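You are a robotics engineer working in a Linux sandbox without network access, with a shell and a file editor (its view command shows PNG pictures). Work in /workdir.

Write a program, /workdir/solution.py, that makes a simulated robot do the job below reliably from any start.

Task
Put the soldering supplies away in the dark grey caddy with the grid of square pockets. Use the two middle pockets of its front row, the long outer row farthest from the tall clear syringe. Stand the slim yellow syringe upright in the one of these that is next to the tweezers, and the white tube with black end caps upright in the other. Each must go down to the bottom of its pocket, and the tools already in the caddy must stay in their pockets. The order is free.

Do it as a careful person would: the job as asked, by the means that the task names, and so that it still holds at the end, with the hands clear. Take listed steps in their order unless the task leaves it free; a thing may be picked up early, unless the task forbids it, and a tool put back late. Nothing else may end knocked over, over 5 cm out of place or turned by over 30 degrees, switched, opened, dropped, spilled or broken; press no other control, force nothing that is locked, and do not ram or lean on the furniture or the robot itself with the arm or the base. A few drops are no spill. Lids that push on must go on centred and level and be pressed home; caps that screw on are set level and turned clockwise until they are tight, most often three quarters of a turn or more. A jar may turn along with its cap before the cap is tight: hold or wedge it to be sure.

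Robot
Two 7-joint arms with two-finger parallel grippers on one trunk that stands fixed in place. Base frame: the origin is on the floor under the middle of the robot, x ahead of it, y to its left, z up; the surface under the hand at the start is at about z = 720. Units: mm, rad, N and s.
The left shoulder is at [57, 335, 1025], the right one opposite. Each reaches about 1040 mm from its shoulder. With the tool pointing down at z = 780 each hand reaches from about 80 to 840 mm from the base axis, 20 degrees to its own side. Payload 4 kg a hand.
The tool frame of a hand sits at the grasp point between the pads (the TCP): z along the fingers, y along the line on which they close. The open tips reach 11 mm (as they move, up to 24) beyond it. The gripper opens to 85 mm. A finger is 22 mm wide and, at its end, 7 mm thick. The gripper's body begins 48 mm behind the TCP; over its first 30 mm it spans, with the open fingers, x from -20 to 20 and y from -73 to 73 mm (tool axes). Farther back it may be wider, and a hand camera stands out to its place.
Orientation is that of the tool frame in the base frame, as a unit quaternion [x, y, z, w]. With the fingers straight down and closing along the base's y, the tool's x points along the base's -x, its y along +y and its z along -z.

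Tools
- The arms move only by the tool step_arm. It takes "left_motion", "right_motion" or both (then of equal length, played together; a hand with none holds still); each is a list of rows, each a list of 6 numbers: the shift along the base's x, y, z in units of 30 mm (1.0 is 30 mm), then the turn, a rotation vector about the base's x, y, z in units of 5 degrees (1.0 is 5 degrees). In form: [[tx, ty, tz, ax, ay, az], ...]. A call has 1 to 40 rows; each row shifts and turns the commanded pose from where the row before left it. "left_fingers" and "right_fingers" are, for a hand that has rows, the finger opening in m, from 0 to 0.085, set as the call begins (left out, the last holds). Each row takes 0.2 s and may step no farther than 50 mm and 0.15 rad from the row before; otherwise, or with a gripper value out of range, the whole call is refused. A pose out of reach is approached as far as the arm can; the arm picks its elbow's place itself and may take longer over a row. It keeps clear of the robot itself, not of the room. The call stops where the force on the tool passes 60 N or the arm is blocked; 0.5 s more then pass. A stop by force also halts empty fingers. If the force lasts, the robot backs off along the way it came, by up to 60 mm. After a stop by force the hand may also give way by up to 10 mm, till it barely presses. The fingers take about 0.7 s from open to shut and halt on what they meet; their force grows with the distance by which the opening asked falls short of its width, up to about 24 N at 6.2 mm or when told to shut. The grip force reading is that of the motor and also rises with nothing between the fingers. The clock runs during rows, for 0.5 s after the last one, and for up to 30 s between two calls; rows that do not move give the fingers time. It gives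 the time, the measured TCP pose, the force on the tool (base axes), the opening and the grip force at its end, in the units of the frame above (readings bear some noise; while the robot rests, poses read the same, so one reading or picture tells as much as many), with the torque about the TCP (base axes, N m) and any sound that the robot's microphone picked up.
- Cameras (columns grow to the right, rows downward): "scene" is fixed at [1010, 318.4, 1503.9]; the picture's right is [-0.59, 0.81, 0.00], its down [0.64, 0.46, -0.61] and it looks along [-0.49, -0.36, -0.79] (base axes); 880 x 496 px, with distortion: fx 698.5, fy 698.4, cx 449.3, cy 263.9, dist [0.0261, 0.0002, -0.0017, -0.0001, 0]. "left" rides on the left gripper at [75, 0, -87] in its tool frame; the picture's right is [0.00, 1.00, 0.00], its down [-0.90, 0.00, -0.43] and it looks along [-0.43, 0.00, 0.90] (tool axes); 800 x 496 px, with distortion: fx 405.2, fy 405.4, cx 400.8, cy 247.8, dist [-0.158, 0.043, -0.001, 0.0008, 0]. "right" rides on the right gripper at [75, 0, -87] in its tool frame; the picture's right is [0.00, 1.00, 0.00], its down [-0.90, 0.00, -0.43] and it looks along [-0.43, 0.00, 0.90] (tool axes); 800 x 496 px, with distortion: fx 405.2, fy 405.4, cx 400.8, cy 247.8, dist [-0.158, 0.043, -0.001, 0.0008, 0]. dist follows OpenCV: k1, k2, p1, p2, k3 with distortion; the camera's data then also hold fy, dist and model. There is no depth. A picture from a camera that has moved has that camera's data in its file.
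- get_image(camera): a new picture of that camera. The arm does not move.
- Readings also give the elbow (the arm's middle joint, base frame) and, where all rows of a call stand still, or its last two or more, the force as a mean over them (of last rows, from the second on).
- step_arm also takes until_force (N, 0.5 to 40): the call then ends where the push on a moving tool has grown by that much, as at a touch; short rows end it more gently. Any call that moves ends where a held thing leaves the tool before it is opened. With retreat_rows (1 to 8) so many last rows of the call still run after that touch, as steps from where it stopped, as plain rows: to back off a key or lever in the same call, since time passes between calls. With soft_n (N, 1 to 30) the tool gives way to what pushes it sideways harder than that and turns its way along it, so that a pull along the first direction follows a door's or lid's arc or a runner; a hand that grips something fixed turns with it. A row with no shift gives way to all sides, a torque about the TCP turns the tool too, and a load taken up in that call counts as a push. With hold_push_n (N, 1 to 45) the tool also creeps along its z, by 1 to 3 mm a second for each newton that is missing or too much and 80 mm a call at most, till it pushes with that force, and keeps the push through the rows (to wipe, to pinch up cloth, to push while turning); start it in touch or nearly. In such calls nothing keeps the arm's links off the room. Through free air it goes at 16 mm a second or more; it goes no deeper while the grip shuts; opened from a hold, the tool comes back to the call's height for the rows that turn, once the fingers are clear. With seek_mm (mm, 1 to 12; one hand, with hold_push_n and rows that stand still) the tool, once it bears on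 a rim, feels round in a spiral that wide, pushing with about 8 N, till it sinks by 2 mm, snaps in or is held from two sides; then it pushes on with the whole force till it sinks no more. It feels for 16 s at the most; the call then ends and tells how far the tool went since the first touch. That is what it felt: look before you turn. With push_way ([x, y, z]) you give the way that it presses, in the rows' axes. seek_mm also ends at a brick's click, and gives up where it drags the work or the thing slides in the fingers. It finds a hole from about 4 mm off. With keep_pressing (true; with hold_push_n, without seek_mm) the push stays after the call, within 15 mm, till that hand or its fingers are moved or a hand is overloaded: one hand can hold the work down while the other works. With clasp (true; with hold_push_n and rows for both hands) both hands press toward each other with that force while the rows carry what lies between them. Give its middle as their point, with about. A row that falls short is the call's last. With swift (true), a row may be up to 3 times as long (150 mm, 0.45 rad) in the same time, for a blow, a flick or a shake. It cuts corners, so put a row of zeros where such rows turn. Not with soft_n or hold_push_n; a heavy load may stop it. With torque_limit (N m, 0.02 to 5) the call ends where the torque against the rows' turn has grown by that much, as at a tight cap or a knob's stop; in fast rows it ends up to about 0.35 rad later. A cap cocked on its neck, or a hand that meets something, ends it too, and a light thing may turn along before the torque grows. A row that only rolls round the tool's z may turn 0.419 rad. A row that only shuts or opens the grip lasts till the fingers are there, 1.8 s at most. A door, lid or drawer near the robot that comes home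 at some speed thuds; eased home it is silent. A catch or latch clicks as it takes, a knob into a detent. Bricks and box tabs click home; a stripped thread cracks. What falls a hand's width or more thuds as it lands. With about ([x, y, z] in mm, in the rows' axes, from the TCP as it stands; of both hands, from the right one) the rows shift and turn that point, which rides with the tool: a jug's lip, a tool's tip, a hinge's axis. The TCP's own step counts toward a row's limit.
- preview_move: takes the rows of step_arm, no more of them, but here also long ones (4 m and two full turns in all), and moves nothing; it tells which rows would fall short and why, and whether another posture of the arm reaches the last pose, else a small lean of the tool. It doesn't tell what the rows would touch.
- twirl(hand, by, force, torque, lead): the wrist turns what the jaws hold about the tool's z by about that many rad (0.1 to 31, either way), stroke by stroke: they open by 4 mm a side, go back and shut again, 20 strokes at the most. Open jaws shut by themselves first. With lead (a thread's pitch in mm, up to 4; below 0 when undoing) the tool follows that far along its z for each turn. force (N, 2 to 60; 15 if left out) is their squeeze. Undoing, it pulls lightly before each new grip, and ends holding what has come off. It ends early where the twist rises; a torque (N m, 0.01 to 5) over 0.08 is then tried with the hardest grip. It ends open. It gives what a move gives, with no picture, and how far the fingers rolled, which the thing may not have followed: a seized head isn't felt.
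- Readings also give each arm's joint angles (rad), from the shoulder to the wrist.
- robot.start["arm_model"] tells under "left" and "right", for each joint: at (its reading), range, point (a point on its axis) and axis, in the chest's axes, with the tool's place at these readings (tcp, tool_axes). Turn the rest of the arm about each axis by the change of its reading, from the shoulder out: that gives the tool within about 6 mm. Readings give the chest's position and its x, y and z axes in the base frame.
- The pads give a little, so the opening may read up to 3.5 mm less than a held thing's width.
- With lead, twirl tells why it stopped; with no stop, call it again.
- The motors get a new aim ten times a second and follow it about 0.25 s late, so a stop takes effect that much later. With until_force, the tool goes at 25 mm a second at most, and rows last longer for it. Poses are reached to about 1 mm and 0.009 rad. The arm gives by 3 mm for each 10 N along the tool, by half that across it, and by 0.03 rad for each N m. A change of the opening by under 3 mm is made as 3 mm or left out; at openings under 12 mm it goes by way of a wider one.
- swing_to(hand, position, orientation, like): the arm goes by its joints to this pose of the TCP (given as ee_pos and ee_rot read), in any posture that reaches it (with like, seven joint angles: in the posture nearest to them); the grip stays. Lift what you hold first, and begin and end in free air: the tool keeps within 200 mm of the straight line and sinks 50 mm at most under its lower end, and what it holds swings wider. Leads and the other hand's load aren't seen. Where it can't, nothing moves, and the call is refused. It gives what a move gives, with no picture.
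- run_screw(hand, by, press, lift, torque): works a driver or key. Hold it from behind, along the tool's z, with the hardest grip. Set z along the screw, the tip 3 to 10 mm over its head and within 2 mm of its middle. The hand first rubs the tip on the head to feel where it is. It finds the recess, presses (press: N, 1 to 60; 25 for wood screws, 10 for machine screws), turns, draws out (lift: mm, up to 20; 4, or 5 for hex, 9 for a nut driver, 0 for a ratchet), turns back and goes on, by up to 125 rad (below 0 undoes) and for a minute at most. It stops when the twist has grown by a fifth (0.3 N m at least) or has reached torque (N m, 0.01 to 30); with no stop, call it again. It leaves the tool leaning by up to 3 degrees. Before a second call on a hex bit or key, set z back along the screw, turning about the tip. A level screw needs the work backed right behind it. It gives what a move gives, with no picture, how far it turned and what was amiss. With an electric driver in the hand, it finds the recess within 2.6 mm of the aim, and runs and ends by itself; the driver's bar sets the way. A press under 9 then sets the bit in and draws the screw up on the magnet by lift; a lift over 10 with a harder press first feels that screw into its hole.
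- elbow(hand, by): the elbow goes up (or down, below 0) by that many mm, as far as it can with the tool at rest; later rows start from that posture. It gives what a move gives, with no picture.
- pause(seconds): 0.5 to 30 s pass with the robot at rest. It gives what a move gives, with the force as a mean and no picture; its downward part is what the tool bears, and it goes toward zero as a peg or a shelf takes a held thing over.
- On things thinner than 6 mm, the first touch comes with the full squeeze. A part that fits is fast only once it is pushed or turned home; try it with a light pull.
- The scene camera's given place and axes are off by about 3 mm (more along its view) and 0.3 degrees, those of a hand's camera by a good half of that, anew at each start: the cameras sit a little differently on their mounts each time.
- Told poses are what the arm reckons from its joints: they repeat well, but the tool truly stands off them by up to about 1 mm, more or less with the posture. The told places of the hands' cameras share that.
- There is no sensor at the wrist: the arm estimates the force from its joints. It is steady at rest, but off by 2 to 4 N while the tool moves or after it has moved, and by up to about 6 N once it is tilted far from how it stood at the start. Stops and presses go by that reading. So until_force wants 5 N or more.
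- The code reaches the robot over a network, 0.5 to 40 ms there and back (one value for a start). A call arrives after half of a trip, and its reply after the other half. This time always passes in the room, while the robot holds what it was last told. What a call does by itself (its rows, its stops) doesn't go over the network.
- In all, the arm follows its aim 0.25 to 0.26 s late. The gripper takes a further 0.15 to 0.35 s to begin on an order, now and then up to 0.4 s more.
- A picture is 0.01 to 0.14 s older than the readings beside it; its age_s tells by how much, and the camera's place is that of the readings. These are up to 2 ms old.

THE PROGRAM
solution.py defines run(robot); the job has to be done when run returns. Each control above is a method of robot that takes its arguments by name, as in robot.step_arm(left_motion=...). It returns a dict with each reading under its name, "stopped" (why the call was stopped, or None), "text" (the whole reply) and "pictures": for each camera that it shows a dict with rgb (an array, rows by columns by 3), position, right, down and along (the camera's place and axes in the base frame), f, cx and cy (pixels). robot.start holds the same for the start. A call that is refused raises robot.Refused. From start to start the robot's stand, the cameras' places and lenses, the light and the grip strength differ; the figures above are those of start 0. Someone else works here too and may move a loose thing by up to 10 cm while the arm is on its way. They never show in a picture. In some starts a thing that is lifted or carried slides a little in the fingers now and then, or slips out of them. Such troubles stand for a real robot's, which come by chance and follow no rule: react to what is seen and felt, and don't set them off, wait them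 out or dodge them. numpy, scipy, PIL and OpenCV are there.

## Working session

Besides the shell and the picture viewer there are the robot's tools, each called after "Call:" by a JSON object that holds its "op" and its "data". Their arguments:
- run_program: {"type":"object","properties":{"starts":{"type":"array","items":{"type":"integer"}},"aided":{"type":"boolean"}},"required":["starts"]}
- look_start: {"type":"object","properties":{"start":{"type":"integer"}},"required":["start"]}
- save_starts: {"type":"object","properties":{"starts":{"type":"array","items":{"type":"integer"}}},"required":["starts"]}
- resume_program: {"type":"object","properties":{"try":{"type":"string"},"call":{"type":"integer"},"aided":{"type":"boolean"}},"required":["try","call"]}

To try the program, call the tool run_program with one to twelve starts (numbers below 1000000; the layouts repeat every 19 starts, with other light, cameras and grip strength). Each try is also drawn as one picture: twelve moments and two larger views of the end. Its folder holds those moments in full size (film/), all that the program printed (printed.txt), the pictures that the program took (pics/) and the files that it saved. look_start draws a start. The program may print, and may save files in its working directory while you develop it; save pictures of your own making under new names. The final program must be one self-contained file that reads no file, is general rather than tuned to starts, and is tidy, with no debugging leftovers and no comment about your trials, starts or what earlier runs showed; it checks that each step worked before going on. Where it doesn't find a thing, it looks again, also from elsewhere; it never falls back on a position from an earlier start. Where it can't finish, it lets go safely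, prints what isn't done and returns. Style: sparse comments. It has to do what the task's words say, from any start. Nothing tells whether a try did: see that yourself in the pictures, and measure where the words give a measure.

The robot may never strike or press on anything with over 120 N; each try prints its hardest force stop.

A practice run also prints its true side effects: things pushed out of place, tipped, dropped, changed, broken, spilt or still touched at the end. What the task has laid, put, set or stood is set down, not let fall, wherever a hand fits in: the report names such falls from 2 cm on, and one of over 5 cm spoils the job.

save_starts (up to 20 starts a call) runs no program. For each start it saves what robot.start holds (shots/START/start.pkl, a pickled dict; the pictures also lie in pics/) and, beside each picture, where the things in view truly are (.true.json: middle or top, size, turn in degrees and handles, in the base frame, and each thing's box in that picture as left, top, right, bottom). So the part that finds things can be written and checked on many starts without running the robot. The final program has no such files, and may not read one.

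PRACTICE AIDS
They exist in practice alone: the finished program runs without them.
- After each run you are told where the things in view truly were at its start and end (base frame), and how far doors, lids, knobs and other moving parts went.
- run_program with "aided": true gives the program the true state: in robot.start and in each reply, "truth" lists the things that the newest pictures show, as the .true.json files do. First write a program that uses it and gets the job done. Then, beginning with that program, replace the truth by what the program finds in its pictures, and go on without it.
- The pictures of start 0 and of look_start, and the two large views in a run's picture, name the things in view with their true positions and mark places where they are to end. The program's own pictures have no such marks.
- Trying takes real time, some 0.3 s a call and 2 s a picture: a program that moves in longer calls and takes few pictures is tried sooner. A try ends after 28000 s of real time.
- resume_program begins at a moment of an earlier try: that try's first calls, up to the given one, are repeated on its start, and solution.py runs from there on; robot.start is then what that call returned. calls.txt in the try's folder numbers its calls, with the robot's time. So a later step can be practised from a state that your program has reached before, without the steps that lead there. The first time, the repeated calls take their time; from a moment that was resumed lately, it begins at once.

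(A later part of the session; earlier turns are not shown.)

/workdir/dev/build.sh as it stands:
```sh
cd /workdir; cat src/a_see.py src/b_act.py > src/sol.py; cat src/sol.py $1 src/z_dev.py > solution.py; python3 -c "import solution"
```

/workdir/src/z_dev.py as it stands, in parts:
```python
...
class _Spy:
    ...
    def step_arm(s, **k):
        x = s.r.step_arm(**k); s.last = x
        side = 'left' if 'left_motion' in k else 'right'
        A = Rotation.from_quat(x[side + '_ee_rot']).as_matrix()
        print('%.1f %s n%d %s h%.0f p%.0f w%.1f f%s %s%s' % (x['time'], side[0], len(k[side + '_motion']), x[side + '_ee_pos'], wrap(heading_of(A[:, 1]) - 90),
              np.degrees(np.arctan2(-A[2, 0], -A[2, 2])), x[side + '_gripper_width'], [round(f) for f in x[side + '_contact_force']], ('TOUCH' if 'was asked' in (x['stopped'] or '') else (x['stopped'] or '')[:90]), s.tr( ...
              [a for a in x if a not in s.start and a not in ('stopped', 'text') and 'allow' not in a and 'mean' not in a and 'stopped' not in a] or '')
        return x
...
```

Call:
{"op": "run_program", "data": {"starts": [36,37,38,39,40,41,42,43,44,45,46,47]}}

```text
start 36: the program ran to its end; ended at 93 s after 58 calls; force stops 0; side effects: none; picture: runs/019_start36/film.png
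truly, at the start (base frame, mm): flux syringe middle [660.0, 124.0, 727.0], turned 0.0 degrees; tweezer caddy first pocket top [774.0, 65.0, 724.0], turned -90.0 degrees; solder wire tube middle [771.0, -198.0, 733.0], turned 52.0 degrees; tweezer caddy second pocket top [774.0, 34.0, 724.0], turned -90.0 degrees; ceramic tweezers middle [781.0, 105.0, 790.0], turned -135.0 degrees; solder wire middle [750.0, -387.0, 725.0]; straight tweezers middle [779.0, 134.0, 782.0], turned -135.0 degrees; lint-free wipe middle [856.0, 301.0, 791.0], its own corners [[800.0, 367.0, 791.0], [804.0, 232.0, 791.0], [912.0, 235.0, 791.0], [908.0, 370.0, 791.0]], 100% lying open; straight tweezers middle [811.0, 136.0, 795.0], turned -136.0 degrees; sealed wipe pack middle [854.0, 303.0, 774.0], turned -90.0 degrees; glass dispenser dish middle [885.0, -335.0, 841.0], slid to -0.0 (shut 0.0, open 6.0); glass dispenser pump cap middle [885.0, -335.0, 817.0], turned -110.0 degrees; coated tweezers middle [840.0, 134.0, 798.0], turned -136.0 degrees; sealed wipe pack middle [854.0, 304.0, 741.0], turned -90.0 degrees; steel pick middle [808.0, 101.0, 782.0], turned -135.0 degrees; wipe tray middle [854.0, 304.0, 741.0], turned -90.0 degrees
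truly, at the end (base frame, mm): flux syringe middle [773.0, 68.0, 800.0], turned 89.0 degrees; tweezer caddy first pocket top [774.0, 66.0, 724.0], turned -90.0 degrees; solder wire tube middle [773.0, 35.0, 786.0], turned 30.0 degrees; tweezer caddy second pocket top [774.0, 35.0, 724.0], turned -90.0 degrees; ceramic tweezers middle [781.0, 105.0, 790.0], turned -136.0 degrees; straight tweezers middle [811.0, 74.0, 795.0], turned -136.0 degrees; straight tweezers middle [779.0, 134.0, 782.0], turned -135.0 degrees; steel pick middle [808.0, 101.0, 782.0], turned -135.0 degrees; straight tweezers middle [811.0, 136.0, 795.0], turned -136.0 degrees; solder wire middle [766.0, -81.0, 771.0]; straight tweezers middle [839.0, 102.0, 794.0], turned -136.0 degrees; steel probe middle [840.0, 71.0, 789.0], turned -135.0 degrees; coated tweezers middle [840.0, 134.0, 798.0], turned -136.0 degrees; large syringe middle [876.0, 75.0, 837.0], turned -136.0 degrees; tweezer caddy middle [820.0, 50.0, 770.0], turned -90.0 degrees; coated tweezers middle [872.0, 134.0, 806.0], turned -135.0 degrees
truly, parts that move: glass dispenser dish slides from 0 (shut) to 6 (open) mm: -0 at the start, -0 to -0 on the way, -0 at the end; video microscope slides from -20 (shut) to 20 (open) mm: -0 at the start, -0 to -0 on the way, -0 at the end; microscope head arm turns from -35 (shut) to 35 (open) degrees: -0 at the start, -0 to -0 on the way, -0 at the end; microscope boom turns from -4 (shut) to 18 (open) degrees: 0 at the start, 0 to 0 on the way, 0 at the end; elbow lock knob turns from 0 (shut) to 180 (open) degrees: 0 at the start, 0 to 0 on the way, 0 at the end; microscope elbow turns from -40 (shut) to 6 (open) degrees: 0 at the start, 0 to 0 on the way, 0 at the end

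start 37: the program ran to its end; ended at 94 s after 62 calls; force stops 0; side effects: none; picture: runs/019_start37/film.png
truly, at the start (base frame, mm): flux syringe middle [660.0, 124.0, 727.0], turned 0.0 degrees; tweezer caddy first pocket top [774.0, 65.0, 724.0], turned -90.0 degrees; solder wire tube middle [771.0, -198.0, 733.0], turned 52.0 degrees; tweezer caddy second pocket top [774.0, 34.0, 724.0], turned -90.0 degrees; ceramic tweezers middle [781.0, 105.0, 790.0], turned -135.0 degrees; solder wire middle [750.0, -387.0, 725.0]; glass dispenser dish middle [885.0, -335.0, 841.0], slid to -0.0 (shut 0.0, open 6.0); straight tweezers middle [779.0, 134.0, 782.0], turned -135.0 degrees; glass dispenser pump cap middle [885.0, -335.0, 817.0], turned -110.0 degrees; straight tweezers middle [811.0, 136.0, 795.0], turned -136.0 degrees; glass alcohol dispenser middle [885.0, -335.0, 771.0], turned -110.0 degrees; straight tweezers middle [811.0, 74.0, 795.0], turned -136.0 degrees; steel pick middle [808.0, 101.0, 782.0], turned -135.0 degrees; coated tweezers middle [840.0, 134.0, 798.0], turned -136.0 degrees; straight tweezers middle [839.0, 102.0, 794.0], turned -136.0 degrees; tweezer caddy middle [820.0, 50.0, 770.0], turned -90.0 degrees
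truly, at the end (base frame, mm): flux syringe middle [772.0, 67.0, 800.0], turned 88.0 degrees; tweezer caddy first pocket top [774.0, 66.0, 724.0], turned -90.0 degrees; solder wire tube middle [773.0, 34.0, 786.0], turned -31.0 degrees; tweezer caddy second pocket top [774.0, 35.0, 724.0], turned -90.0 degrees; ceramic tweezers middle [781.0, 105.0, 790.0], turned -136.0 degrees; straight tweezers middle [811.0, 74.0, 795.0], turned -136.0 degrees; straight tweezers middle [779.0, 134.0, 782.0], turned -135.0 degrees; steel pick middle [808.0, 101.0, 782.0], turned -135.0 degrees; straight tweezers middle [811.0, 136.0, 795.0], turned -136.0 degrees; straight tweezers middle [839.0, 102.0, 794.0], turned -136.0 degrees; steel probe middle [840.0, 71.0, 789.0], turned -135.0 degrees; solder wire middle [767.0, -90.0, 772.0]; coated tweezers middle [840.0, 134.0, 798.0], turned -136.0 degrees; large syringe middle [876.0, 75.0, 837.0], turned -136.0 degrees; tweezer caddy middle [820.0, 50.0, 770.0], turned -90.0 degrees; coated tweezers middle [872.0, 134.0, 806.0], turned -135.0 degrees
truly, parts that move: glass dispenser dish slides from 0 (shut) to 6 (open) mm: -0 at the start, -0 to -0 on the way, -0 at the end; elbow lock knob turns from 0 (shut) to 180 (open) degrees: 0 at the start, 0 to 0 on the way, 0 at the end; microscope boom turns from -4 (shut) to 18 (open) degrees: 0 at the start, 0 to 0 on the way, 0 at the end

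start 38: the program ran to its end; ended at 88 s after 58 calls; force stops 0; side effects: none; picture: runs/019_start38/film.png
truly, at the start (base frame, mm): flux syringe middle [660.0, 174.0, 727.0], turned 0.0 degrees; solder wire tube middle [771.0, -148.0, 733.0], turned 52.0 degrees; ceramic tweezers middle [781.0, 155.0, 790.0], turned -135.0 degrees; straight tweezers middle [779.0, 184.0, 782.0], turned -135.0 degrees; straight tweezers middle [811.0, 186.0, 795.0], turned -136.0 degrees; lint-free wipe middle [856.0, 351.0, 791.0], its own corners [[800.0, 416.0, 791.0], [804.0, 281.0, 791.0], [912.0, 285.0, 791.0], [908.0, 420.0, 791.0]], 100% lying open; steel pick middle [808.0, 151.0, 782.0], turned -135.0 degrees; coated tweezers middle [840.0, 184.0, 798.0], turned -136.0 degrees; sealed wipe pack middle [854.0, 353.0, 774.0], turned -90.0 degrees; straight tweezers middle [811.0, 124.0, 795.0], turned -136.0 degrees; straight tweezers middle [839.0, 152.0, 794.0], turned -136.0 degrees; sealed wipe pack middle [854.0, 354.0, 741.0], turned -90.0 degrees; wipe tray middle [854.0, 354.0, 741.0], turned -90.0 degrees; steel probe middle [840.0, 121.0, 789.0], turned -135.0 degrees; large syringe middle [876.0, 125.0, 837.0], turned -136.0 degrees; tweezer caddy middle [820.0, 100.0, 770.0], turned -90.0 degrees
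truly, at the end (base frame, mm): flux syringe middle [773.0, 119.0, 800.0], turned 92.0 degrees; tweezer caddy first pocket top [774.0, 115.0, 724.0], turned -90.0 degrees; solder wire tube middle [774.0, 85.0, 786.0], turned 78.0 degrees; tweezer caddy second pocket top [774.0, 84.0, 724.0], turned -90.0 degrees; ceramic tweezers middle [781.0, 155.0, 790.0], turned -136.0 degrees; straight tweezers middle [811.0, 124.0, 795.0], turned -136.0 degrees; straight tweezers middle [779.0, 184.0, 782.0], turned -135.0 degrees; steel pick middle [808.0, 151.0, 782.0], turned -135.0 degrees; straight tweezers middle [811.0, 186.0, 795.0], turned -136.0 degrees; solder wire middle [783.0, -13.0, 779.0]; straight tweezers middle [839.0, 152.0, 794.0], turned -136.0 degrees; steel probe middle [840.0, 121.0, 789.0], turned -135.0 degrees; coated tweezers middle [840.0, 184.0, 798.0], turned -136.0 degrees; large syringe middle [876.0, 125.0, 837.0], turned -136.0 degrees; tweezer caddy middle [820.0, 100.0, 770.0], turned -90.0 degrees; coated tweezers middle [873.0, 183.0, 806.0], turned -135.0 degrees
truly, parts that move: glass dispenser dish slides from 0 (shut) to 6 (open) mm: -0 at the start, -0 to -0 on the way, -0 at the end; elbow lock knob turns from 0 (shut) to 180 (open) degrees: 0 at the start, 0 to 0 on the way, 0 at the end; microscope boom turns from -4 (shut) to 18 (open) degrees: 0 at the start, 0 to 0 on the way, 0 at the end

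start 39: the program ran to its end; ended at 91 s after 58 calls; force stops 0; side effects: none; picture: runs/019_start39/film.png
truly, at the start (base frame, mm): flux syringe middle [610.0, 124.0, 727.0], turned 0.0 degrees; tweezer caddy first pocket top [724.0, 65.0, 724.0], turned -90.0 degrees; solder wire tube middle [721.0, -198.0, 733.0], turned 52.0 degrees; tweezer caddy second pocket top [724.0, 34.0, 724.0], turned -90.0 degrees; ceramic tweezers middle [731.0, 105.0, 790.0], turned -135.0 degrees; straight tweezers middle [729.0, 134.0, 782.0], turned -135.0 degrees; straight tweezers middle [761.0, 136.0, 795.0], turned -136.0 degrees; steel pick middle [758.0, 101.0, 782.0], turned -135.0 degrees; straight tweezers middle [761.0, 74.0, 795.0], turned -136.0 degrees; coated tweezers middle [790.0, 134.0, 798.0], turned -136.0 degrees; straight tweezers middle [789.0, 102.0, 794.0], turned -136.0 degrees; lint-free wipe middle [806.0, 301.0, 791.0], its own corners [[750.0, 367.0, 791.0], [754.0, 232.0, 791.0], [862.0, 235.0, 791.0], [858.0, 370.0, 791.0]], 100% lying open; sealed wipe pack middle [804.0, 303.0, 774.0], turned -90.0 degrees; coated tweezers middle [823.0, 134.0, 806.0], turned -135.0 degrees; steel probe middle [790.0, 71.0, 789.0], turned -135.0 degrees; solder wire middle [700.0, -387.0, 725.0]
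truly, at the end (base frame, mm): flux syringe middle [723.0, 67.0, 800.0], turned 87.0 degrees; tweezer caddy first pocket top [724.0, 66.0, 724.0], turned -90.0 degrees; solder wire tube middle [723.0, 34.0, 786.0], turned 74.0 degrees; tweezer caddy second pocket top [724.0, 35.0, 724.0], turned -90.0 degrees; ceramic tweezers middle [731.0, 105.0, 790.0], turned -136.0 degrees; straight tweezers middle [761.0, 74.0, 795.0], turned -136.0 degrees; straight tweezers middle [729.0, 134.0, 782.0], turned -135.0 degrees; steel pick middle [758.0, 101.0, 782.0], turned -135.0 degrees; straight tweezers middle [761.0, 136.0, 795.0], turned -136.0 degrees; solder wire middle [744.0, -55.0, 779.0]; straight tweezers middle [789.0, 102.0, 794.0], turned -136.0 degrees; steel probe middle [790.0, 71.0, 789.0], turned -135.0 degrees; coated tweezers middle [790.0, 134.0, 798.0], turned -136.0 degrees; large syringe middle [826.0, 75.0, 837.0], turned -136.0 degrees; tweezer caddy middle [770.0, 50.0, 770.0], turned -90.0 degrees; coated tweezers middle [822.0, 134.0, 806.0], turned -135.0 degrees
truly, parts that move: glass dispenser dish slides from 0 (shut) to 6 (open) mm: -0 at the start, -0 to -0 on the way, -0 at the end; elbow lock knob turns from 0 (shut) to 180 (open) degrees: 0 at the start, 0 to 0 on the way, 0 at the end; microscope elbow turns from -40 (shut) to 6 (open) degrees: 0 at the start, 0 to 0 on the way, 0 at the end; microscope boom turns from -4 (shut) to 18 (open) degrees: 0 at the start, 0 to 0 on the way, 0 at the end

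start 40: the program ran to its end; ended at 91 s after 58 calls; force stops 0; side effects: none; picture: runs/019_start40/film.png
truly, at the start (base frame, mm): flux syringe middle [660.0, 124.0, 727.0], turned 0.0 degrees; tweezer caddy first pocket top [774.0, 65.0, 724.0], turned -90.0 degrees; solder wire tube middle [771.0, -198.0, 733.0], turned 52.0 degrees; tweezer caddy second pocket top [774.0, 34.0, 724.0], turned -90.0 degrees; ceramic tweezers middle [781.0, 105.0, 790.0], turned -135.0 degrees; straight tweezers middle [779.0, 134.0, 782.0], turned -135.0 degrees; straight tweezers middle [811.0, 136.0, 795.0], turned -136.0 degrees; solder wire middle [750.0, -387.0, 725.0]; straight tweezers middle [811.0, 74.0, 795.0], turned -136.0 degrees; steel pick middle [808.0, 101.0, 782.0], turned -135.0 degrees; coated tweezers middle [840.0, 134.0, 798.0], turned -136.0 degrees; straight tweezers middle [839.0, 102.0, 794.0], turned -136.0 degrees; glass dispenser dish middle [885.0, -335.0, 841.0], slid to -0.0 (shut 0.0, open 6.0); coated tweezers middle [873.0, 134.0, 806.0], turned -135.0 degrees; lint-free wipe middle [856.0, 301.0, 791.0], its own corners [[800.0, 367.0, 791.0], [804.0, 232.0, 791.0], [912.0, 235.0, 791.0], [908.0, 370.0, 791.0]], 100% lying open; glass dispenser pump cap middle [885.0, -335.0, 817.0], turned -110.0 degrees
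truly, at the end (base frame, mm): flux syringe middle [772.0, 69.0, 800.0], turned 90.0 degrees; tweezer caddy first pocket top [774.0, 66.0, 724.0], turned -90.0 degrees; solder wire tube middle [773.0, 35.0, 786.0], turned 74.0 degrees; tweezer caddy second pocket top [774.0, 35.0, 724.0], turned -90.0 degrees; ceramic tweezers middle [781.0, 105.0, 790.0], turned -136.0 degrees; straight tweezers middle [811.0, 74.0, 795.0], turned -136.0 degrees; straight tweezers middle [779.0, 134.0, 782.0], turned -135.0 degrees; steel pick middle [808.0, 101.0, 782.0], turned -135.0 degrees; straight tweezers middle [811.0, 136.0, 795.0], turned -136.0 degrees; solder wire middle [788.0, -56.0, 779.0]; straight tweezers middle [839.0, 102.0, 794.0], turned -136.0 degrees; steel probe middle [840.0, 71.0, 789.0], turned -135.0 degrees; coated tweezers middle [840.0, 134.0, 798.0], turned -136.0 degrees; large syringe middle [876.0, 75.0, 837.0], turned -136.0 degrees; tweezer caddy middle [820.0, 50.0, 770.0], turned -90.0 degrees; coated tweezers middle [872.0, 134.0, 806.0], turned -135.0 degrees
truly, parts that move: glass dispenser dish slides from 0 (shut) to 6 (open) mm: -0 at the start, -0 to -0 on the way, -0 at the end; elbow lock knob turns from 0 (shut) to 180 (open) degrees: 0 at the start, 0 to 0 on the way, 0 at the end; microscope elbow turns from -40 (shut) to 6 (open) degrees: 0 at the start, 0 to 0 on the way, 0 at the end

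start 41: the program ran to its end; ended at 89 s after 58 calls; force stops 0; side effects: none; picture: runs/019_start41/film.png
truly, at the start (base frame, mm): flux syringe middle [660.0, 174.0, 727.0], turned 0.0 degrees; tweezer caddy first pocket top [774.0, 115.0, 724.0], turned -90.0 degrees; solder wire tube middle [771.0, -148.0, 733.0], turned 52.0 degrees; ceramic tweezers middle [781.0, 155.0, 790.0], turned -135.0 degrees; straight tweezers middle [779.0, 184.0, 782.0], turned -135.0 degrees; straight tweezers middle [811.0, 186.0, 795.0], turned -136.0 degrees; steel pick middle [808.0, 151.0, 782.0], turned -135.0 degrees; straight tweezers middle [811.0, 124.0, 795.0], turned -136.0 degrees; coated tweezers middle [840.0, 184.0, 798.0], turned -136.0 degrees; straight tweezers middle [839.0, 152.0, 794.0], turned -136.0 degrees; coated tweezers middle [873.0, 183.0, 806.0], turned -135.0 degrees; steel probe middle [840.0, 121.0, 789.0], turned -135.0 degrees; lint-free wipe middle [856.0, 351.0, 791.0], its own corners [[800.0, 416.0, 791.0], [804.0, 281.0, 791.0], [912.0, 285.0, 791.0], [908.0, 420.0, 791.0]], 100% lying open; large syringe middle [876.0, 125.0, 837.0], turned -136.0 degrees; sealed wipe pack middle [854.0, 353.0, 774.0], turned -90.0 degrees; tweezer caddy middle [820.0, 100.0, 770.0], turned -90.0 degrees
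truly, at the end (base frame, mm): flux syringe middle [772.0, 118.0, 800.0], turned 94.0 degrees; tweezer caddy first pocket top [774.0, 115.0, 724.0], turned -90.0 degrees; solder wire tube middle [774.0, 85.0, 786.0], turned 75.0 degrees; tweezer caddy second pocket top [774.0, 84.0, 724.0], turned -90.0 degrees; ceramic tweezers middle [781.0, 155.0, 790.0], turned -136.0 degrees; straight tweezers middle [811.0, 124.0, 795.0], turned -136.0 degrees; straight tweezers middle [779.0, 184.0, 782.0], turned -135.0 degrees; steel pick middle [808.0, 151.0, 782.0], turned -135.0 degrees; straight tweezers middle [811.0, 186.0, 795.0], turned -136.0 degrees; solder wire middle [787.0, -7.0, 778.0]; straight tweezers middle [839.0, 152.0, 794.0], turned -136.0 degrees; steel probe middle [840.0, 121.0, 789.0], turned -135.0 degrees; coated tweezers middle [840.0, 184.0, 798.0], turned -136.0 degrees; large syringe middle [876.0, 125.0, 837.0], turned -136.0 degrees; tweezer caddy middle [820.0, 100.0, 770.0], turned -90.0 degrees; coated tweezers middle [873.0, 183.0, 806.0], turned -135.0 degrees
truly, parts that move: glass dispenser dish slides from 0 (shut) to 6 (open) mm: -0 at the start, -0 to -0 on the way, -0 at the end; elbow lock knob turns from 0 (shut) to 180 (open) degrees: 0 at the start, 0 to 0 on the way, 0 at the end; microscope elbow turns from -40 (shut) to 6 (open) degrees: 0 at the start, 0 to 0 on the way, 0 at the end; microscope boom turns from -4 (shut) to 18 (open) degrees: 0 at the start, 0 to 0 on the way, 0 at the end

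start 42: the program ran to its end; ended at 117 s after 76 calls; force stops 0; side effects: none; picture: runs/019_start42/film.png
truly, at the start (base frame, mm): flux syringe middle [610.0, 124.0, 727.0], turned 0.0 degrees; tweezer caddy first pocket top [724.0, 65.0, 724.0], turned -90.0 degrees; solder wire tube middle [721.0, -198.0, 733.0], turned 52.0 degrees; tweezer caddy second pocket top [724.0, 34.0, 724.0], turned -90.0 degrees; ceramic tweezers middle [731.0, 105.0, 790.0], turned -135.0 degrees; solder wire middle [700.0, -387.0, 725.0]; glass dispenser dish middle [835.0, -335.0, 841.0], slid to -0.0 (shut 0.0, open 6.0); glass dispenser pump cap middle [835.0, -335.0, 817.0], turned -110.0 degrees; straight tweezers middle [729.0, 134.0, 782.0], turned -135.0 degrees; straight tweezers middle [761.0, 136.0, 795.0], turned -136.0 degrees; glass alcohol dispenser middle [835.0, -335.0, 771.0], turned -110.0 degrees; steel pick middle [758.0, 101.0, 782.0], turned -135.0 degrees; straight tweezers middle [761.0, 74.0, 795.0], turned -136.0 degrees; coated tweezers middle [790.0, 134.0, 798.0], turned -136.0 degrees; straight tweezers middle [789.0, 102.0, 794.0], turned -136.0 degrees; lint-free wipe middle [806.0, 301.0, 791.0], its own corners [[750.0, 367.0, 791.0], [754.0, 232.0, 791.0], [862.0, 235.0, 791.0], [858.0, 370.0, 791.0]], 100% lying open
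truly, at the end (base frame, mm): flux syringe middle [722.0, 68.0, 800.0], turned 135.0 degrees; tweezer caddy first pocket top [724.0, 66.0, 724.0], turned -90.0 degrees; solder wire tube middle [723.0, 35.0, 786.0], turned 74.0 degrees; tweezer caddy second pocket top [724.0, 35.0, 724.0], turned -90.0 degrees; ceramic tweezers middle [731.0, 105.0, 790.0], turned -136.0 degrees; straight tweezers middle [761.0, 74.0, 795.0], turned -136.0 degrees; straight tweezers middle [729.0, 134.0, 782.0], turned -135.0 degrees; steel pick middle [758.0, 101.0, 782.0], turned -135.0 degrees; straight tweezers middle [761.0, 136.0, 795.0], turned -136.0 degrees; solder wire middle [737.0, -57.0, 778.0]; straight tweezers middle [789.0, 102.0, 794.0], turned -136.0 degrees; steel probe middle [790.0, 71.0, 789.0], turned -135.0 degrees; coated tweezers middle [790.0, 134.0, 798.0], turned -136.0 degrees; large syringe middle [826.0, 75.0, 837.0], turned -136.0 degrees; tweezer caddy middle [770.0, 50.0, 770.0], turned -90.0 degrees; coated tweezers middle [822.0, 134.0, 806.0], turned -135.0 degrees
truly, parts that move: glass dispenser dish slides from 0 (shut) to 6 (open) mm: -0 at the start, -0 to -0 on the way, -0 at the end; microscope boom turns from -4 (shut) to 18 (open) degrees: 0 at the start, 0 to 0 on the way, 0 at the end; elbow lock knob turns from 0 (shut) to 180 (open) degrees: 0 at the start, 0 to 0 on the way, 0 at the end; microscope elbow turns from -40 (shut) to 6 (open) degrees: 0 at the start, 0 to 0 on the way, 0 at the end
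yellow syringe: stopped in row 5 (right hand): the held thing left the tool; the commanded pose is now the measured one

start 43: the program ran to its end; ended at 90 s after 58 calls; force stops 0; side effects: none; picture: runs/019_start43/film.png
truly, at the start (base frame, mm): flux syringe middle [660.0, 124.0, 727.0], turned 0.0 degrees; tweezer caddy first pocket top [774.0, 65.0, 724.0], turned -90.0 degrees; solder wire tube middle [771.0, -198.0, 733.0], turned 52.0 degrees; tweezer caddy second pocket top [774.0, 34.0, 724.0], turned -90.0 degrees; ceramic tweezers middle [781.0, 105.0, 790.0], turned -135.0 degrees; straight tweezers middle [779.0, 134.0, 782.0], turned -135.0 degrees; straight tweezers middle [811.0, 136.0, 795.0], turned -136.0 degrees; lint-free wipe middle [856.0, 301.0, 791.0], its own corners [[800.0, 366.0, 791.0], [804.0, 231.0, 791.0], [912.0, 235.0, 791.0], [908.0, 370.0, 791.0]], 100% lying open; sealed wipe pack middle [854.0, 303.0, 774.0], turned -90.0 degrees; coated tweezers middle [840.0, 134.0, 798.0], turned -136.0 degrees; steel pick middle [808.0, 101.0, 782.0], turned -135.0 degrees; sealed wipe pack middle [854.0, 304.0, 741.0], turned -90.0 degrees; straight tweezers middle [811.0, 74.0, 795.0], turned -136.0 degrees; solder wire middle [750.0, -387.0, 725.0]; wipe tray middle [854.0, 304.0, 741.0], turned -90.0 degrees; straight tweezers middle [839.0, 102.0, 794.0], turned -136.0 degrees
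truly, at the end (base frame, mm): flux syringe middle [775.0, 68.0, 800.0], turned 91.0 degrees; tweezer caddy first pocket top [774.0, 65.0, 724.0], turned -90.0 degrees; solder wire tube middle [773.0, 34.0, 786.0], turned 76.0 degrees; tweezer caddy second pocket top [774.0, 34.0, 724.0], turned -90.0 degrees; ceramic tweezers middle [781.0, 105.0, 790.0], turned -136.0 degrees; straight tweezers middle [811.0, 74.0, 795.0], turned -136.0 degrees; straight tweezers middle [779.0, 134.0, 782.0], turned -135.0 degrees; steel pick middle [808.0, 101.0, 782.0], turned -135.0 degrees; solder wire middle [784.0, -58.0, 778.0]; straight tweezers middle [811.0, 136.0, 795.0], turned -136.0 degrees; straight tweezers middle [839.0, 102.0, 794.0], turned -136.0 degrees; steel probe middle [840.0, 71.0, 789.0], turned -135.0 degrees; coated tweezers middle [840.0, 134.0, 798.0], turned -136.0 degrees; large syringe middle [876.0, 75.0, 837.0], turned -136.0 degrees; tweezer caddy middle [820.0, 50.0, 770.0], turned -90.0 degrees; coated tweezers middle [873.0, 133.0, 806.0], turned -135.0 degrees
truly, parts that move: glass dispenser dish slides from 0 (shut) to 6 (open) mm: -0 at the start, -0 to -0 on the way, -0 at the end; elbow lock knob turns from 0 (shut) to 180 (open) degrees: 0 at the start, 0 to 0 on the way, 0 at the end; microscope elbow turns from -40 (shut) to 6 (open) degrees: 0 at the start, 0 to 0 on the way, 0 at the end

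start 44: the program ran to its end; ended at 127 s after 84 calls; force stops 0; side effects: none; picture: runs/019_start44/film.png
truly, at the start (base frame, mm): flux syringe middle [660.0, 174.0, 727.0], turned 0.0 degrees; solder wire tube middle [771.0, -148.0, 733.0], turned 52.0 degrees; ceramic tweezers middle [781.0, 155.0, 790.0], turned -135.0 degrees; straight tweezers middle [779.0, 184.0, 782.0], turned -135.0 degrees; straight tweezers middle [811.0, 186.0, 795.0], turned -136.0 degrees; lint-free wipe middle [856.0, 351.0, 791.0], its own corners [[800.0, 416.0, 791.0], [804.0, 281.0, 791.0], [912.0, 285.0, 791.0], [908.0, 420.0, 791.0]], 100% lying open; steel pick middle [808.0, 151.0, 782.0], turned -135.0 degrees; coated tweezers middle [840.0, 184.0, 798.0], turned -136.0 degrees; sealed wipe pack middle [854.0, 353.0, 774.0], turned -90.0 degrees; straight tweezers middle [811.0, 124.0, 795.0], turned -136.0 degrees; straight tweezers middle [839.0, 152.0, 794.0], turned -136.0 degrees; sealed wipe pack middle [854.0, 354.0, 741.0], turned -90.0 degrees; coated tweezers middle [873.0, 183.0, 806.0], turned -135.0 degrees; wipe tray middle [854.0, 354.0, 741.0], turned -90.0 degrees; steel probe middle [840.0, 121.0, 789.0], turned -135.0 degrees; large syringe middle [876.0, 125.0, 837.0], turned -136.0 degrees
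truly, at the end (base frame, mm): flux syringe middle [773.0, 117.0, 800.0], turned -85.0 degrees; tweezer caddy first pocket top [774.0, 115.0, 724.0], turned -90.0 degrees; solder wire tube middle [773.0, 84.0, 786.0], turned 61.0 degrees; tweezer caddy second pocket top [774.0, 84.0, 724.0], turned -90.0 degrees; ceramic tweezers middle [781.0, 155.0, 790.0], turned -136.0 degrees; straight tweezers middle [811.0, 124.0, 795.0], turned -136.0 degrees; straight tweezers middle [779.0, 184.0, 782.0], turned -135.0 degrees; steel pick middle [808.0, 151.0, 782.0], turned -135.0 degrees; straight tweezers middle [811.0, 186.0, 795.0], turned -136.0 degrees; solder wire middle [784.0, -13.0, 778.0]; straight tweezers middle [839.0, 152.0, 794.0], turned -136.0 degrees; steel probe middle [840.0, 121.0, 789.0], turned -135.0 degrees; coated tweezers middle [840.0, 184.0, 798.0], turned -136.0 degrees; large syringe middle [876.0, 125.0, 837.0], turned -136.0 degrees; tweezer caddy middle [820.0, 100.0, 770.0], turned -90.0 degrees; coated tweezers middle [873.0, 183.0, 806.0], turned -135.0 degrees
truly, parts that move: glass dispenser dish slides from 0 (shut) to 6 (open) mm: -0 at the start, -0 to -0 on the way, -0 at the end; elbow lock knob turns from 0 (shut) to 180 (open) degrees: 0 at the start, 0 to 0 on the way, 0 at the end; microscope elbow turns from -40 (shut) to 6 (open) degrees: 0 at the start, 0 to 0 on the way, 0 at the end; microscope boom turns from -4 (shut) to 18 (open) degrees: 0 at the start, 0 to 0 on the way, 0 at the end
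yellow syringe: stopped in row 5 (right hand): the held thing left the tool; the commanded pose is now the measured one

start 45: the program ran to its end; ended at 89 s after 58 calls; force stops 0; side effects: none; picture: runs/019_start45/film.png
truly, at the start (base frame, mm): flux syringe middle [610.0, 124.0, 727.0], turned 0.0 degrees; tweezer caddy first pocket top [724.0, 65.0, 724.0], turned -90.0 degrees; solder wire tube middle [721.0, -198.0, 733.0], turned 52.0 degrees; tweezer caddy second pocket top [724.0, 34.0, 724.0], turned -90.0 degrees; ceramic tweezers middle [731.0, 105.0, 790.0], turned -135.0 degrees; straight tweezers middle [729.0, 134.0, 782.0], turned -135.0 degrees; straight tweezers middle [761.0, 136.0, 795.0], turned -136.0 degrees; steel pick middle [758.0, 101.0, 782.0], turned -135.0 degrees; straight tweezers middle [761.0, 74.0, 795.0], turned -136.0 degrees; coated tweezers middle [790.0, 134.0, 798.0], turned -136.0 degrees; solder wire middle [700.0, -387.0, 725.0]; straight tweezers middle [789.0, 102.0, 794.0], turned -136.0 degrees; glass dispenser dish middle [835.0, -335.0, 841.0], slid to -0.0 (shut 0.0, open 6.0); lint-free wipe middle [806.0, 301.0, 791.0], its own corners [[750.0, 366.0, 791.0], [754.0, 231.0, 791.0], [862.0, 235.0, 791.0], [858.0, 370.0, 791.0]], 100% lying open; coated tweezers middle [823.0, 133.0, 806.0], turned -135.0 degrees; glass dispenser pump cap middle [835.0, -335.0, 817.0], turned -110.0 degrees
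truly, at the end (base frame, mm): flux syringe middle [723.0, 68.0, 800.0], turned 91.0 degrees; tweezer caddy first pocket top [724.0, 65.0, 724.0], turned -90.0 degrees; solder wire tube middle [723.0, 35.0, 786.0], turned 73.0 degrees; tweezer caddy second pocket top [724.0, 34.0, 724.0], turned -90.0 degrees; ceramic tweezers middle [731.0, 105.0, 790.0], turned -136.0 degrees; straight tweezers middle [761.0, 74.0, 795.0], turned -136.0 degrees; straight tweezers middle [729.0, 134.0, 782.0], turned -135.0 degrees; steel pick middle [758.0, 101.0, 782.0], turned -135.0 degrees; straight tweezers middle [761.0, 136.0, 795.0], turned -136.0 degrees; solder wire middle [741.0, -58.0, 779.0]; straight tweezers middle [789.0, 102.0, 794.0], turned -136.0 degrees; steel probe middle [790.0, 71.0, 789.0], turned -135.0 degrees; coated tweezers middle [790.0, 134.0, 798.0], turned -136.0 degrees; large syringe middle [826.0, 75.0, 837.0], turned -136.0 degrees; tweezer caddy middle [770.0, 50.0, 770.0], turned -90.0 degrees; coated tweezers middle [823.0, 133.0, 806.0], turned -135.0 degrees
truly, parts that move: glass dispenser dish slides from 0 (shut) to 6 (open) mm: -0 at the start, -0 to -0 on the way, -0 at the end; elbow lock knob turns from 0 (shut) to 180 (open) degrees: 0 at the start, 0 to 0 on the way, 0 at the end; microscope elbow turns from -40 (shut) to 6 (open) degrees: 0 at the start, 0 to 0 on the way, 0 at the end; microscope boom turns from -4 (shut) to 18 (open) degrees: 0 at the start, 0 to 0 on the way, 0 at the end

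start 46: the program ran to its end; ended at 114 s after 76 calls; force stops 0; side effects: none; picture: runs/019_start46/film.png
truly, at the start (base frame, mm): flux syringe middle [660.0, 124.0, 727.0], turned 0.0 degrees; tweezer caddy first pocket top [774.0, 65.0, 724.0], turned -90.0 degrees; solder wire tube middle [771.0, -198.0, 733.0], turned 52.0 degrees; tweezer caddy second pocket top [774.0, 34.0, 724.0], turned -90.0 degrees; ceramic tweezers middle [781.0, 105.0, 790.0], turned -135.0 degrees; straight tweezers middle [779.0, 134.0, 782.0], turned -135.0 degrees; straight tweezers middle [811.0, 136.0, 795.0], turned -136.0 degrees; steel pick middle [808.0, 101.0, 782.0], turned -135.0 degrees; straight tweezers middle [811.0, 74.0, 795.0], turned -136.0 degrees; coated tweezers middle [840.0, 134.0, 798.0], turned -136.0 degrees; solder wire middle [750.0, -387.0, 725.0]; straight tweezers middle [839.0, 102.0, 794.0], turned -136.0 degrees; lint-free wipe middle [856.0, 301.0, 791.0], its own corners [[800.0, 366.0, 791.0], [804.0, 231.0, 791.0], [912.0, 235.0, 791.0], [908.0, 370.0, 791.0]], 100% lying open; coated tweezers middle [873.0, 133.0, 806.0], turned -135.0 degrees; steel probe middle [840.0, 71.0, 789.0], turned -135.0 degrees; glass dispenser dish middle [885.0, -335.0, 841.0], slid to -0.0 (shut 0.0, open 6.0)
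truly, at the end (base frame, mm): flux syringe middle [773.0, 69.0, 800.0], turned 68.0 degrees; tweezer caddy first pocket top [774.0, 65.0, 724.0], turned -90.0 degrees; solder wire tube middle [773.0, 34.0, 786.0], turned 75.0 degrees; tweezer caddy second pocket top [774.0, 34.0, 724.0], turned -90.0 degrees; ceramic tweezers middle [781.0, 105.0, 790.0], turned -136.0 degrees; straight tweezers middle [811.0, 74.0, 795.0], turned -136.0 degrees; straight tweezers middle [779.0, 134.0, 782.0], turned -135.0 degrees; steel pick middle [808.0, 101.0, 782.0], turned -135.0 degrees; straight tweezers middle [811.0, 136.0, 795.0], turned -136.0 degrees; solder wire middle [763.0, -75.0, 771.0]; straight tweezers middle [839.0, 102.0, 794.0], turned -136.0 degrees; steel probe middle [840.0, 71.0, 789.0], turned -135.0 degrees; coated tweezers middle [840.0, 134.0, 798.0], turned -136.0 degrees; large syringe middle [876.0, 75.0, 837.0], turned -136.0 degrees; tweezer caddy middle [820.0, 50.0, 770.0], turned -90.0 degrees; coated tweezers middle [873.0, 133.0, 806.0], turned -135.0 degrees
truly, parts that move: glass dispenser dish slides from 0 (shut) to 6 (open) mm: -0 at the start, -0 to -0 on the way, -0 at the end; elbow lock knob turns from 0 (shut) to 180 (open) degrees: 0 at the start, 0 to 0 on the way, 0 at the end; microscope elbow turns from -40 (shut) to 6 (open) degrees: 0 at the start, 0 to 0 on the way, 0 at the end
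yellow syringe: stopped in row 6 (right hand): the held thing left the tool; the commanded pose is now the measured one

start 47: the program ran to its end; ended at 138 s after 92 calls; force stops 0; side effects: none; picture: runs/019_start47/film.png
truly, at the start (base frame, mm): flux syringe middle [660.0, 174.0, 727.0], turned 0.0 degrees; tweezer caddy first pocket top [774.0, 115.0, 724.0], turned -90.0 degrees; solder wire tube middle [771.0, -148.0, 733.0], turned 52.0 degrees; tweezer caddy second pocket top [774.0, 84.0, 724.0], turned -90.0 degrees; ceramic tweezers middle [781.0, 155.0, 790.0], turned -135.0 degrees; straight tweezers middle [779.0, 184.0, 782.0], turned -135.0 degrees; straight tweezers middle [811.0, 186.0, 795.0], turned -136.0 degrees; lint-free wipe middle [856.0, 351.0, 791.0], its own corners [[800.0, 417.0, 791.0], [804.0, 282.0, 791.0], [912.0, 285.0, 791.0], [908.0, 420.0, 791.0]], 100% lying open; sealed wipe pack middle [854.0, 353.0, 774.0], turned -90.0 degrees; coated tweezers middle [840.0, 184.0, 798.0], turned -136.0 degrees; steel pick middle [808.0, 151.0, 782.0], turned -135.0 degrees; straight tweezers middle [811.0, 124.0, 795.0], turned -136.0 degrees; sealed wipe pack middle [854.0, 354.0, 741.0], turned -90.0 degrees; straight tweezers middle [839.0, 152.0, 794.0], turned -136.0 degrees; wipe tray middle [854.0, 354.0, 741.0], turned -90.0 degrees; coated tweezers middle [873.0, 184.0, 806.0], turned -135.0 degrees
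truly, at the end (base frame, mm): flux syringe middle [773.0, 119.0, 800.0], turned 83.0 degrees; tweezer caddy first pocket top [774.0, 116.0, 724.0], turned -90.0 degrees; solder wire tube middle [773.0, 86.0, 786.0], turned 74.0 degrees; tweezer caddy second pocket top [774.0, 85.0, 724.0], turned -90.0 degrees; ceramic tweezers middle [781.0, 155.0, 790.0], turned -136.0 degrees; straight tweezers middle [811.0, 124.0, 795.0], turned -136.0 degrees; straight tweezers middle [779.0, 184.0, 782.0], turned -135.0 degrees; steel pick middle [808.0, 151.0, 782.0], turned -135.0 degrees; straight tweezers middle [811.0, 186.0, 795.0], turned -136.0 degrees; solder wire middle [762.0, -27.0, 772.0]; straight tweezers middle [839.0, 152.0, 794.0], turned -136.0 degrees; steel probe middle [840.0, 121.0, 789.0], turned -135.0 degrees; coated tweezers middle [840.0, 184.0, 798.0], turned -136.0 degrees; large syringe middle [876.0, 125.0, 837.0], turned -136.0 degrees; tweezer caddy middle [820.0, 100.0, 770.0], turned -90.0 degrees; coated tweezers middle [872.0, 184.0, 806.0], turned -135.0 degrees
truly, parts that move: glass dispenser dish slides from 0 (shut) to 6 (open) mm: -0 at the start, -0 to -0 on the way, -0 at the end; elbow lock knob turns from 0 (shut) to 180 (open) degrees: 0 at the start, 0 to 0 on the way, 0 at the end; microscope elbow turns from -40 (shut) to 6 (open) degrees: 0 at the start, 0 to 0 on the way, 0 at the end
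yellow syringe: stopped in row 2 (right hand): the held thing left the tool; the commanded pose is now the measured one
yellow syringe: stopped in row 2 (right hand): the held thing left the tool; the commanded pose is now the measured one
```

```bash
cd /workdir && cp solution.py my/final_v1.py; ls runs/019_start47 runs/019_start47/pics | head -70; cut -c1-220 runs/019_start47/calls.txt | head -52
```

```text
runs/019_start47:
calls.txt
film
film.png
pics
printed.txt
solution.py

runs/019_start47/pics:
000_left.json
000_left.png
000_right.json
000_right.png
000_scene.json
000_scene.png
003_right.json
003_right.png
006_right.json
006_right.png
009_right.json
009_right.png
012_right.json
012_right.png
017_right.json
017_right.png
024_right.json
024_right.png
027_right.json
027_right.png
030_right.json
030_right.png
033_right.json
033_right.png
038_right.json
038_right.png
045_right.json
045_right.png
048_right.json
048_right.png
051_right.json
051_right.png
054_right.json
054_right.png
059_right.json
059_right.png
063_right.json
063_right.png
065_right.json
065_right.png
071_right.json
071_right.png
074_right.json
074_right.png
077_right.json
077_right.png
079_right.json
079_right.png
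093_right.json
093_right.png
095_right.json
095_right.png
100_right.json
100_right.png
104_right.json
104_right.png
106_right.json
106_right.png
112_right.json
112_right.png
1 1.6 s step_arm
2 4.1 s step_arm
3 4.1 s get_image
4 6.3 s step_arm
5 6.3 s get_image
6 6.8 s preview_move
7 10.7 s step_arm
8 10.7 s get_image
9 12.1 s step_arm
10 12.1 s get_image
11 15.9 s step_arm
12 16.9 s step_arm
13 18.4 s step_arm
14 18.4 s get_image
15 19.4 s step_arm
16 20.9 s pause
17 22.2 s step_arm
18 23.5 s step_arm
19 28.2 s step_arm
20 28.2 s get_image
21 30.8 s step_arm
22 30.8 s get_image
23 31.2 s preview_move
24 35.0 s step_arm
25 35.0 s get_image
26 36.4 s step_arm
27 36.4 s get_image
28 40.2 s step_arm
29 41.1 s step_arm
30 42.4 s step_arm
31 42.4 s get_image
32 43.5 s step_arm
33 45.0 s pause
34 46.5 s step_arm
35 47.9 s step_arm
36 52.4 s step_arm
37 52.4 s get_image
38 54.9 s step_arm
39 54.9 s get_image
40 55.2 s preview_move
41 59.3 s step_arm
42 59.3 s get_image
43 60.7 s step_arm
44 60.7 s get_image
45 64.5 s step_arm
46 65.4 s step_arm
47 66.8 s step_arm
48 66.8 s get_image
49 67.7 s step_arm
50 72.5 s step_arm
51 72.5 s get_image
52 74.0 s step_arm
```

View /workdir/runs/019_start47/film.png

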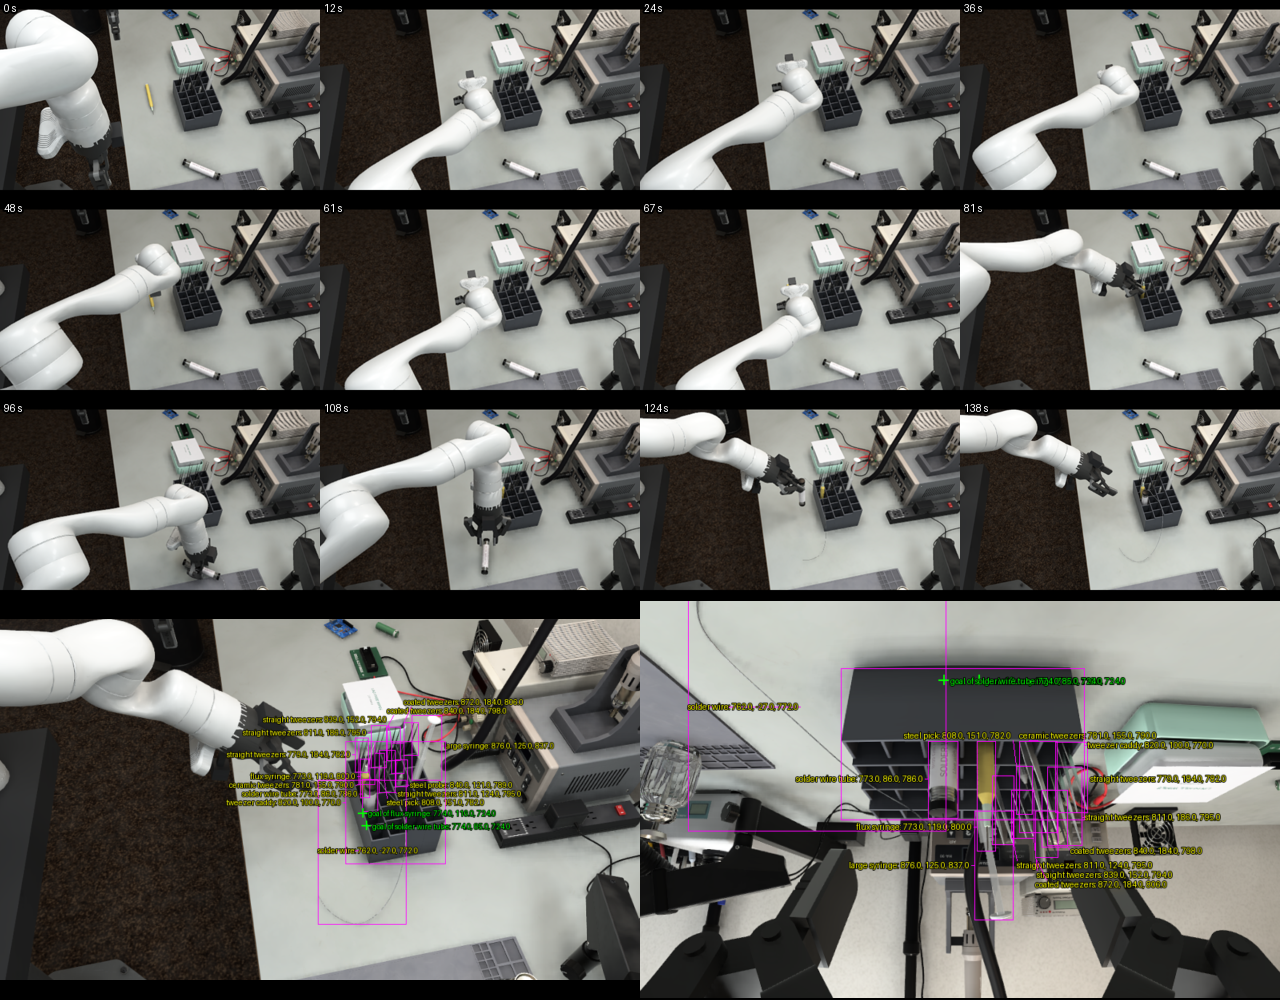

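```bash
cd /workdir && python3 - <<'E'
import cv2,numpy as np,glob
def im(s,n):
    a=cv2.imread(f'runs/019_start{s}/pics/{n:03d}_right.png')[60:496,270:530].copy(); a=cv2.resize(a,None,fx=1.3,fy=1.3,interpolation=cv2.INTER_CUBIC); cv2.putText(a,f'{s}/{n}',(5,25),0,.8,(0,0,255),2); return a
for s in (42,44,46,38): print(s,[int(f[-13:-10]) for f in sorted(glob.glob(f'runs/019_start{s}/pics/*_right.png'))])
cv2.imwrite('my/z.png',np.hstack([im(47,17),im(47,38),im(47,59),im(42,17),im(38,17)]))
E
for s in 42 44 46; do echo $s; grep -n -B4 -A1 pause runs/019_start$s/calls.txt | cut -d- -f2- | tr '\n' ';'; echo; done; grep -h -B3 -A2 "left the tool" runs/01[2-8]_start*/trace.txt | cut -c1-170
```

```text
42 [0, 3, 6, 9, 12, 17, 26, 28, 32, 34, 39, 43, 45, 51, 54, 57, 59, 73, 75, 80, 84, 86, 92]
44 [0, 3, 6, 9, 12, 16, 19, 22, 27, 36, 38, 42, 44, 49, 53, 55, 61, 64, 67, 69, 83, 85, 90, 94, 96, 102]
46 [0, 3, 6, 9, 12, 17, 25, 28, 31, 34, 39, 43, 45, 51, 54, 57, 59, 73, 75, 80, 84, 86, 92]
38 [0, 3, 6, 9, 12, 17, 21, 23, 29, 32, 35, 37, 51, 53, 58, 62, 64, 70]
42
13 19.3 s step_arm;14 19.3 s get_image;15 20.2 s step_arm;16 21.8 s step_arm;17:17 23.3 s pause;18 24.8 s step_arm;
44
21 30.0 s step_arm;22 30.0 s get_image;23 31.5 s step_arm;24 33.0 s step_arm;25:25 34.5 s pause;26 36.0 s step_arm;
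46
13 19.0 s step_arm;14 19.0 s get_image;15 20.0 s step_arm;16 21.8 s step_arm;17:17 23.3 s pause;18 24.6 s step_arm;
119.3 l n19 [767.0, -92.4, 745.8] h115 p-30 w36.0 f[0, 1, 0] TOUCH T[771, -149, 733, 53, 92] 
120.2 l n2 [767.2, -92.4, 747.9] h115 p-30 w36.0 f[0, 0, -2]  
121.8 l n2 [767.2, -92.4, 747.9] h115 p-30 w13.6 f[0, 1, -2]  S[763, -85, 727, 26, 90] 
123.0 l n2 [766.6, -92.9, 776.0] h115 p-30 w0.0 f[0, 0, -2] stopped in row 2 (left hand): the held thing left the tool; the commanded pose is now the  S[773, -76, 727, -1
yellow syringe: stopped in row 2 (left hand): the held thing left the tool; the commanded pose is now the measured one
   pause 
126.1 l n2 [766.5, -92.9, 776.0] h115 p-30 w26.0 f[0, 0, -2]  
--
85.8 r n2 [738.3, -28.1, 748.0] h-88 p-30 w35.6 f[0, -2, -3]  
87.4 r n2 [738.4, -28.1, 748.4] h-87 p-30 w13.6 f[0, -2, -1]  S[737, -15, 727, 3, 90] 
88.3 r n2 [738.4, -27.8, 776.1] h-88 p-30 w13.6 f[-1, -2, -2]  S[738, -14, 755, 2, 90] 
90.0 r n4 [663.5, -47.8, 774.1] h-100 p-30 w0.0 f[0, -2, -3] stopped in row 4 (right hand): the held thing left the tool; the commanded pose is now the S[663, -33, 727, -
yellow syringe: stopped in row 4 (right hand): the held thing left the tool; the commanded pose is now the measured one
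   pause 
92.8 r n2 [663.7, -47.9, 774.4] h-100 p-30 w26.0 f[0, -2, -2]  
```

View /workdir/my/z.png

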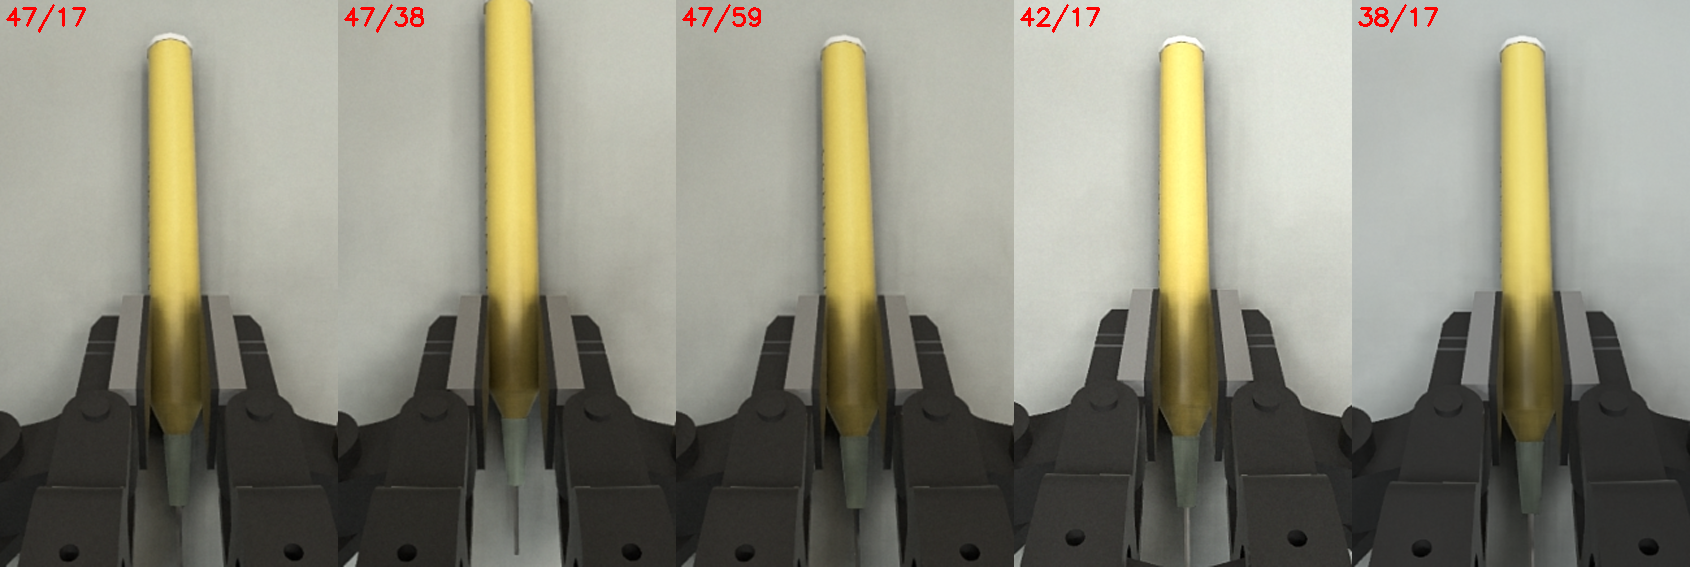

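```bash
cd /workdir && grep -h "PLAN stand" runs/01[2-8]_start*/trace.txt | awk '{for(i=1;i<=NF;i++) if($i=="106.0") print $(i-1)}' | sort | uniq -c; sed -i "s/w%.1f f%s %s%s' % /w%.1f g%.0f f%s %s%s' % /; s/x\[side + '_gripper_width'\], \[round/x[side + '_gripper_width'], x[side + '_grip_force'], [round/" src/z_dev.py; sh dev/build.sh
```

```text
      1 -35
     55 -45
```

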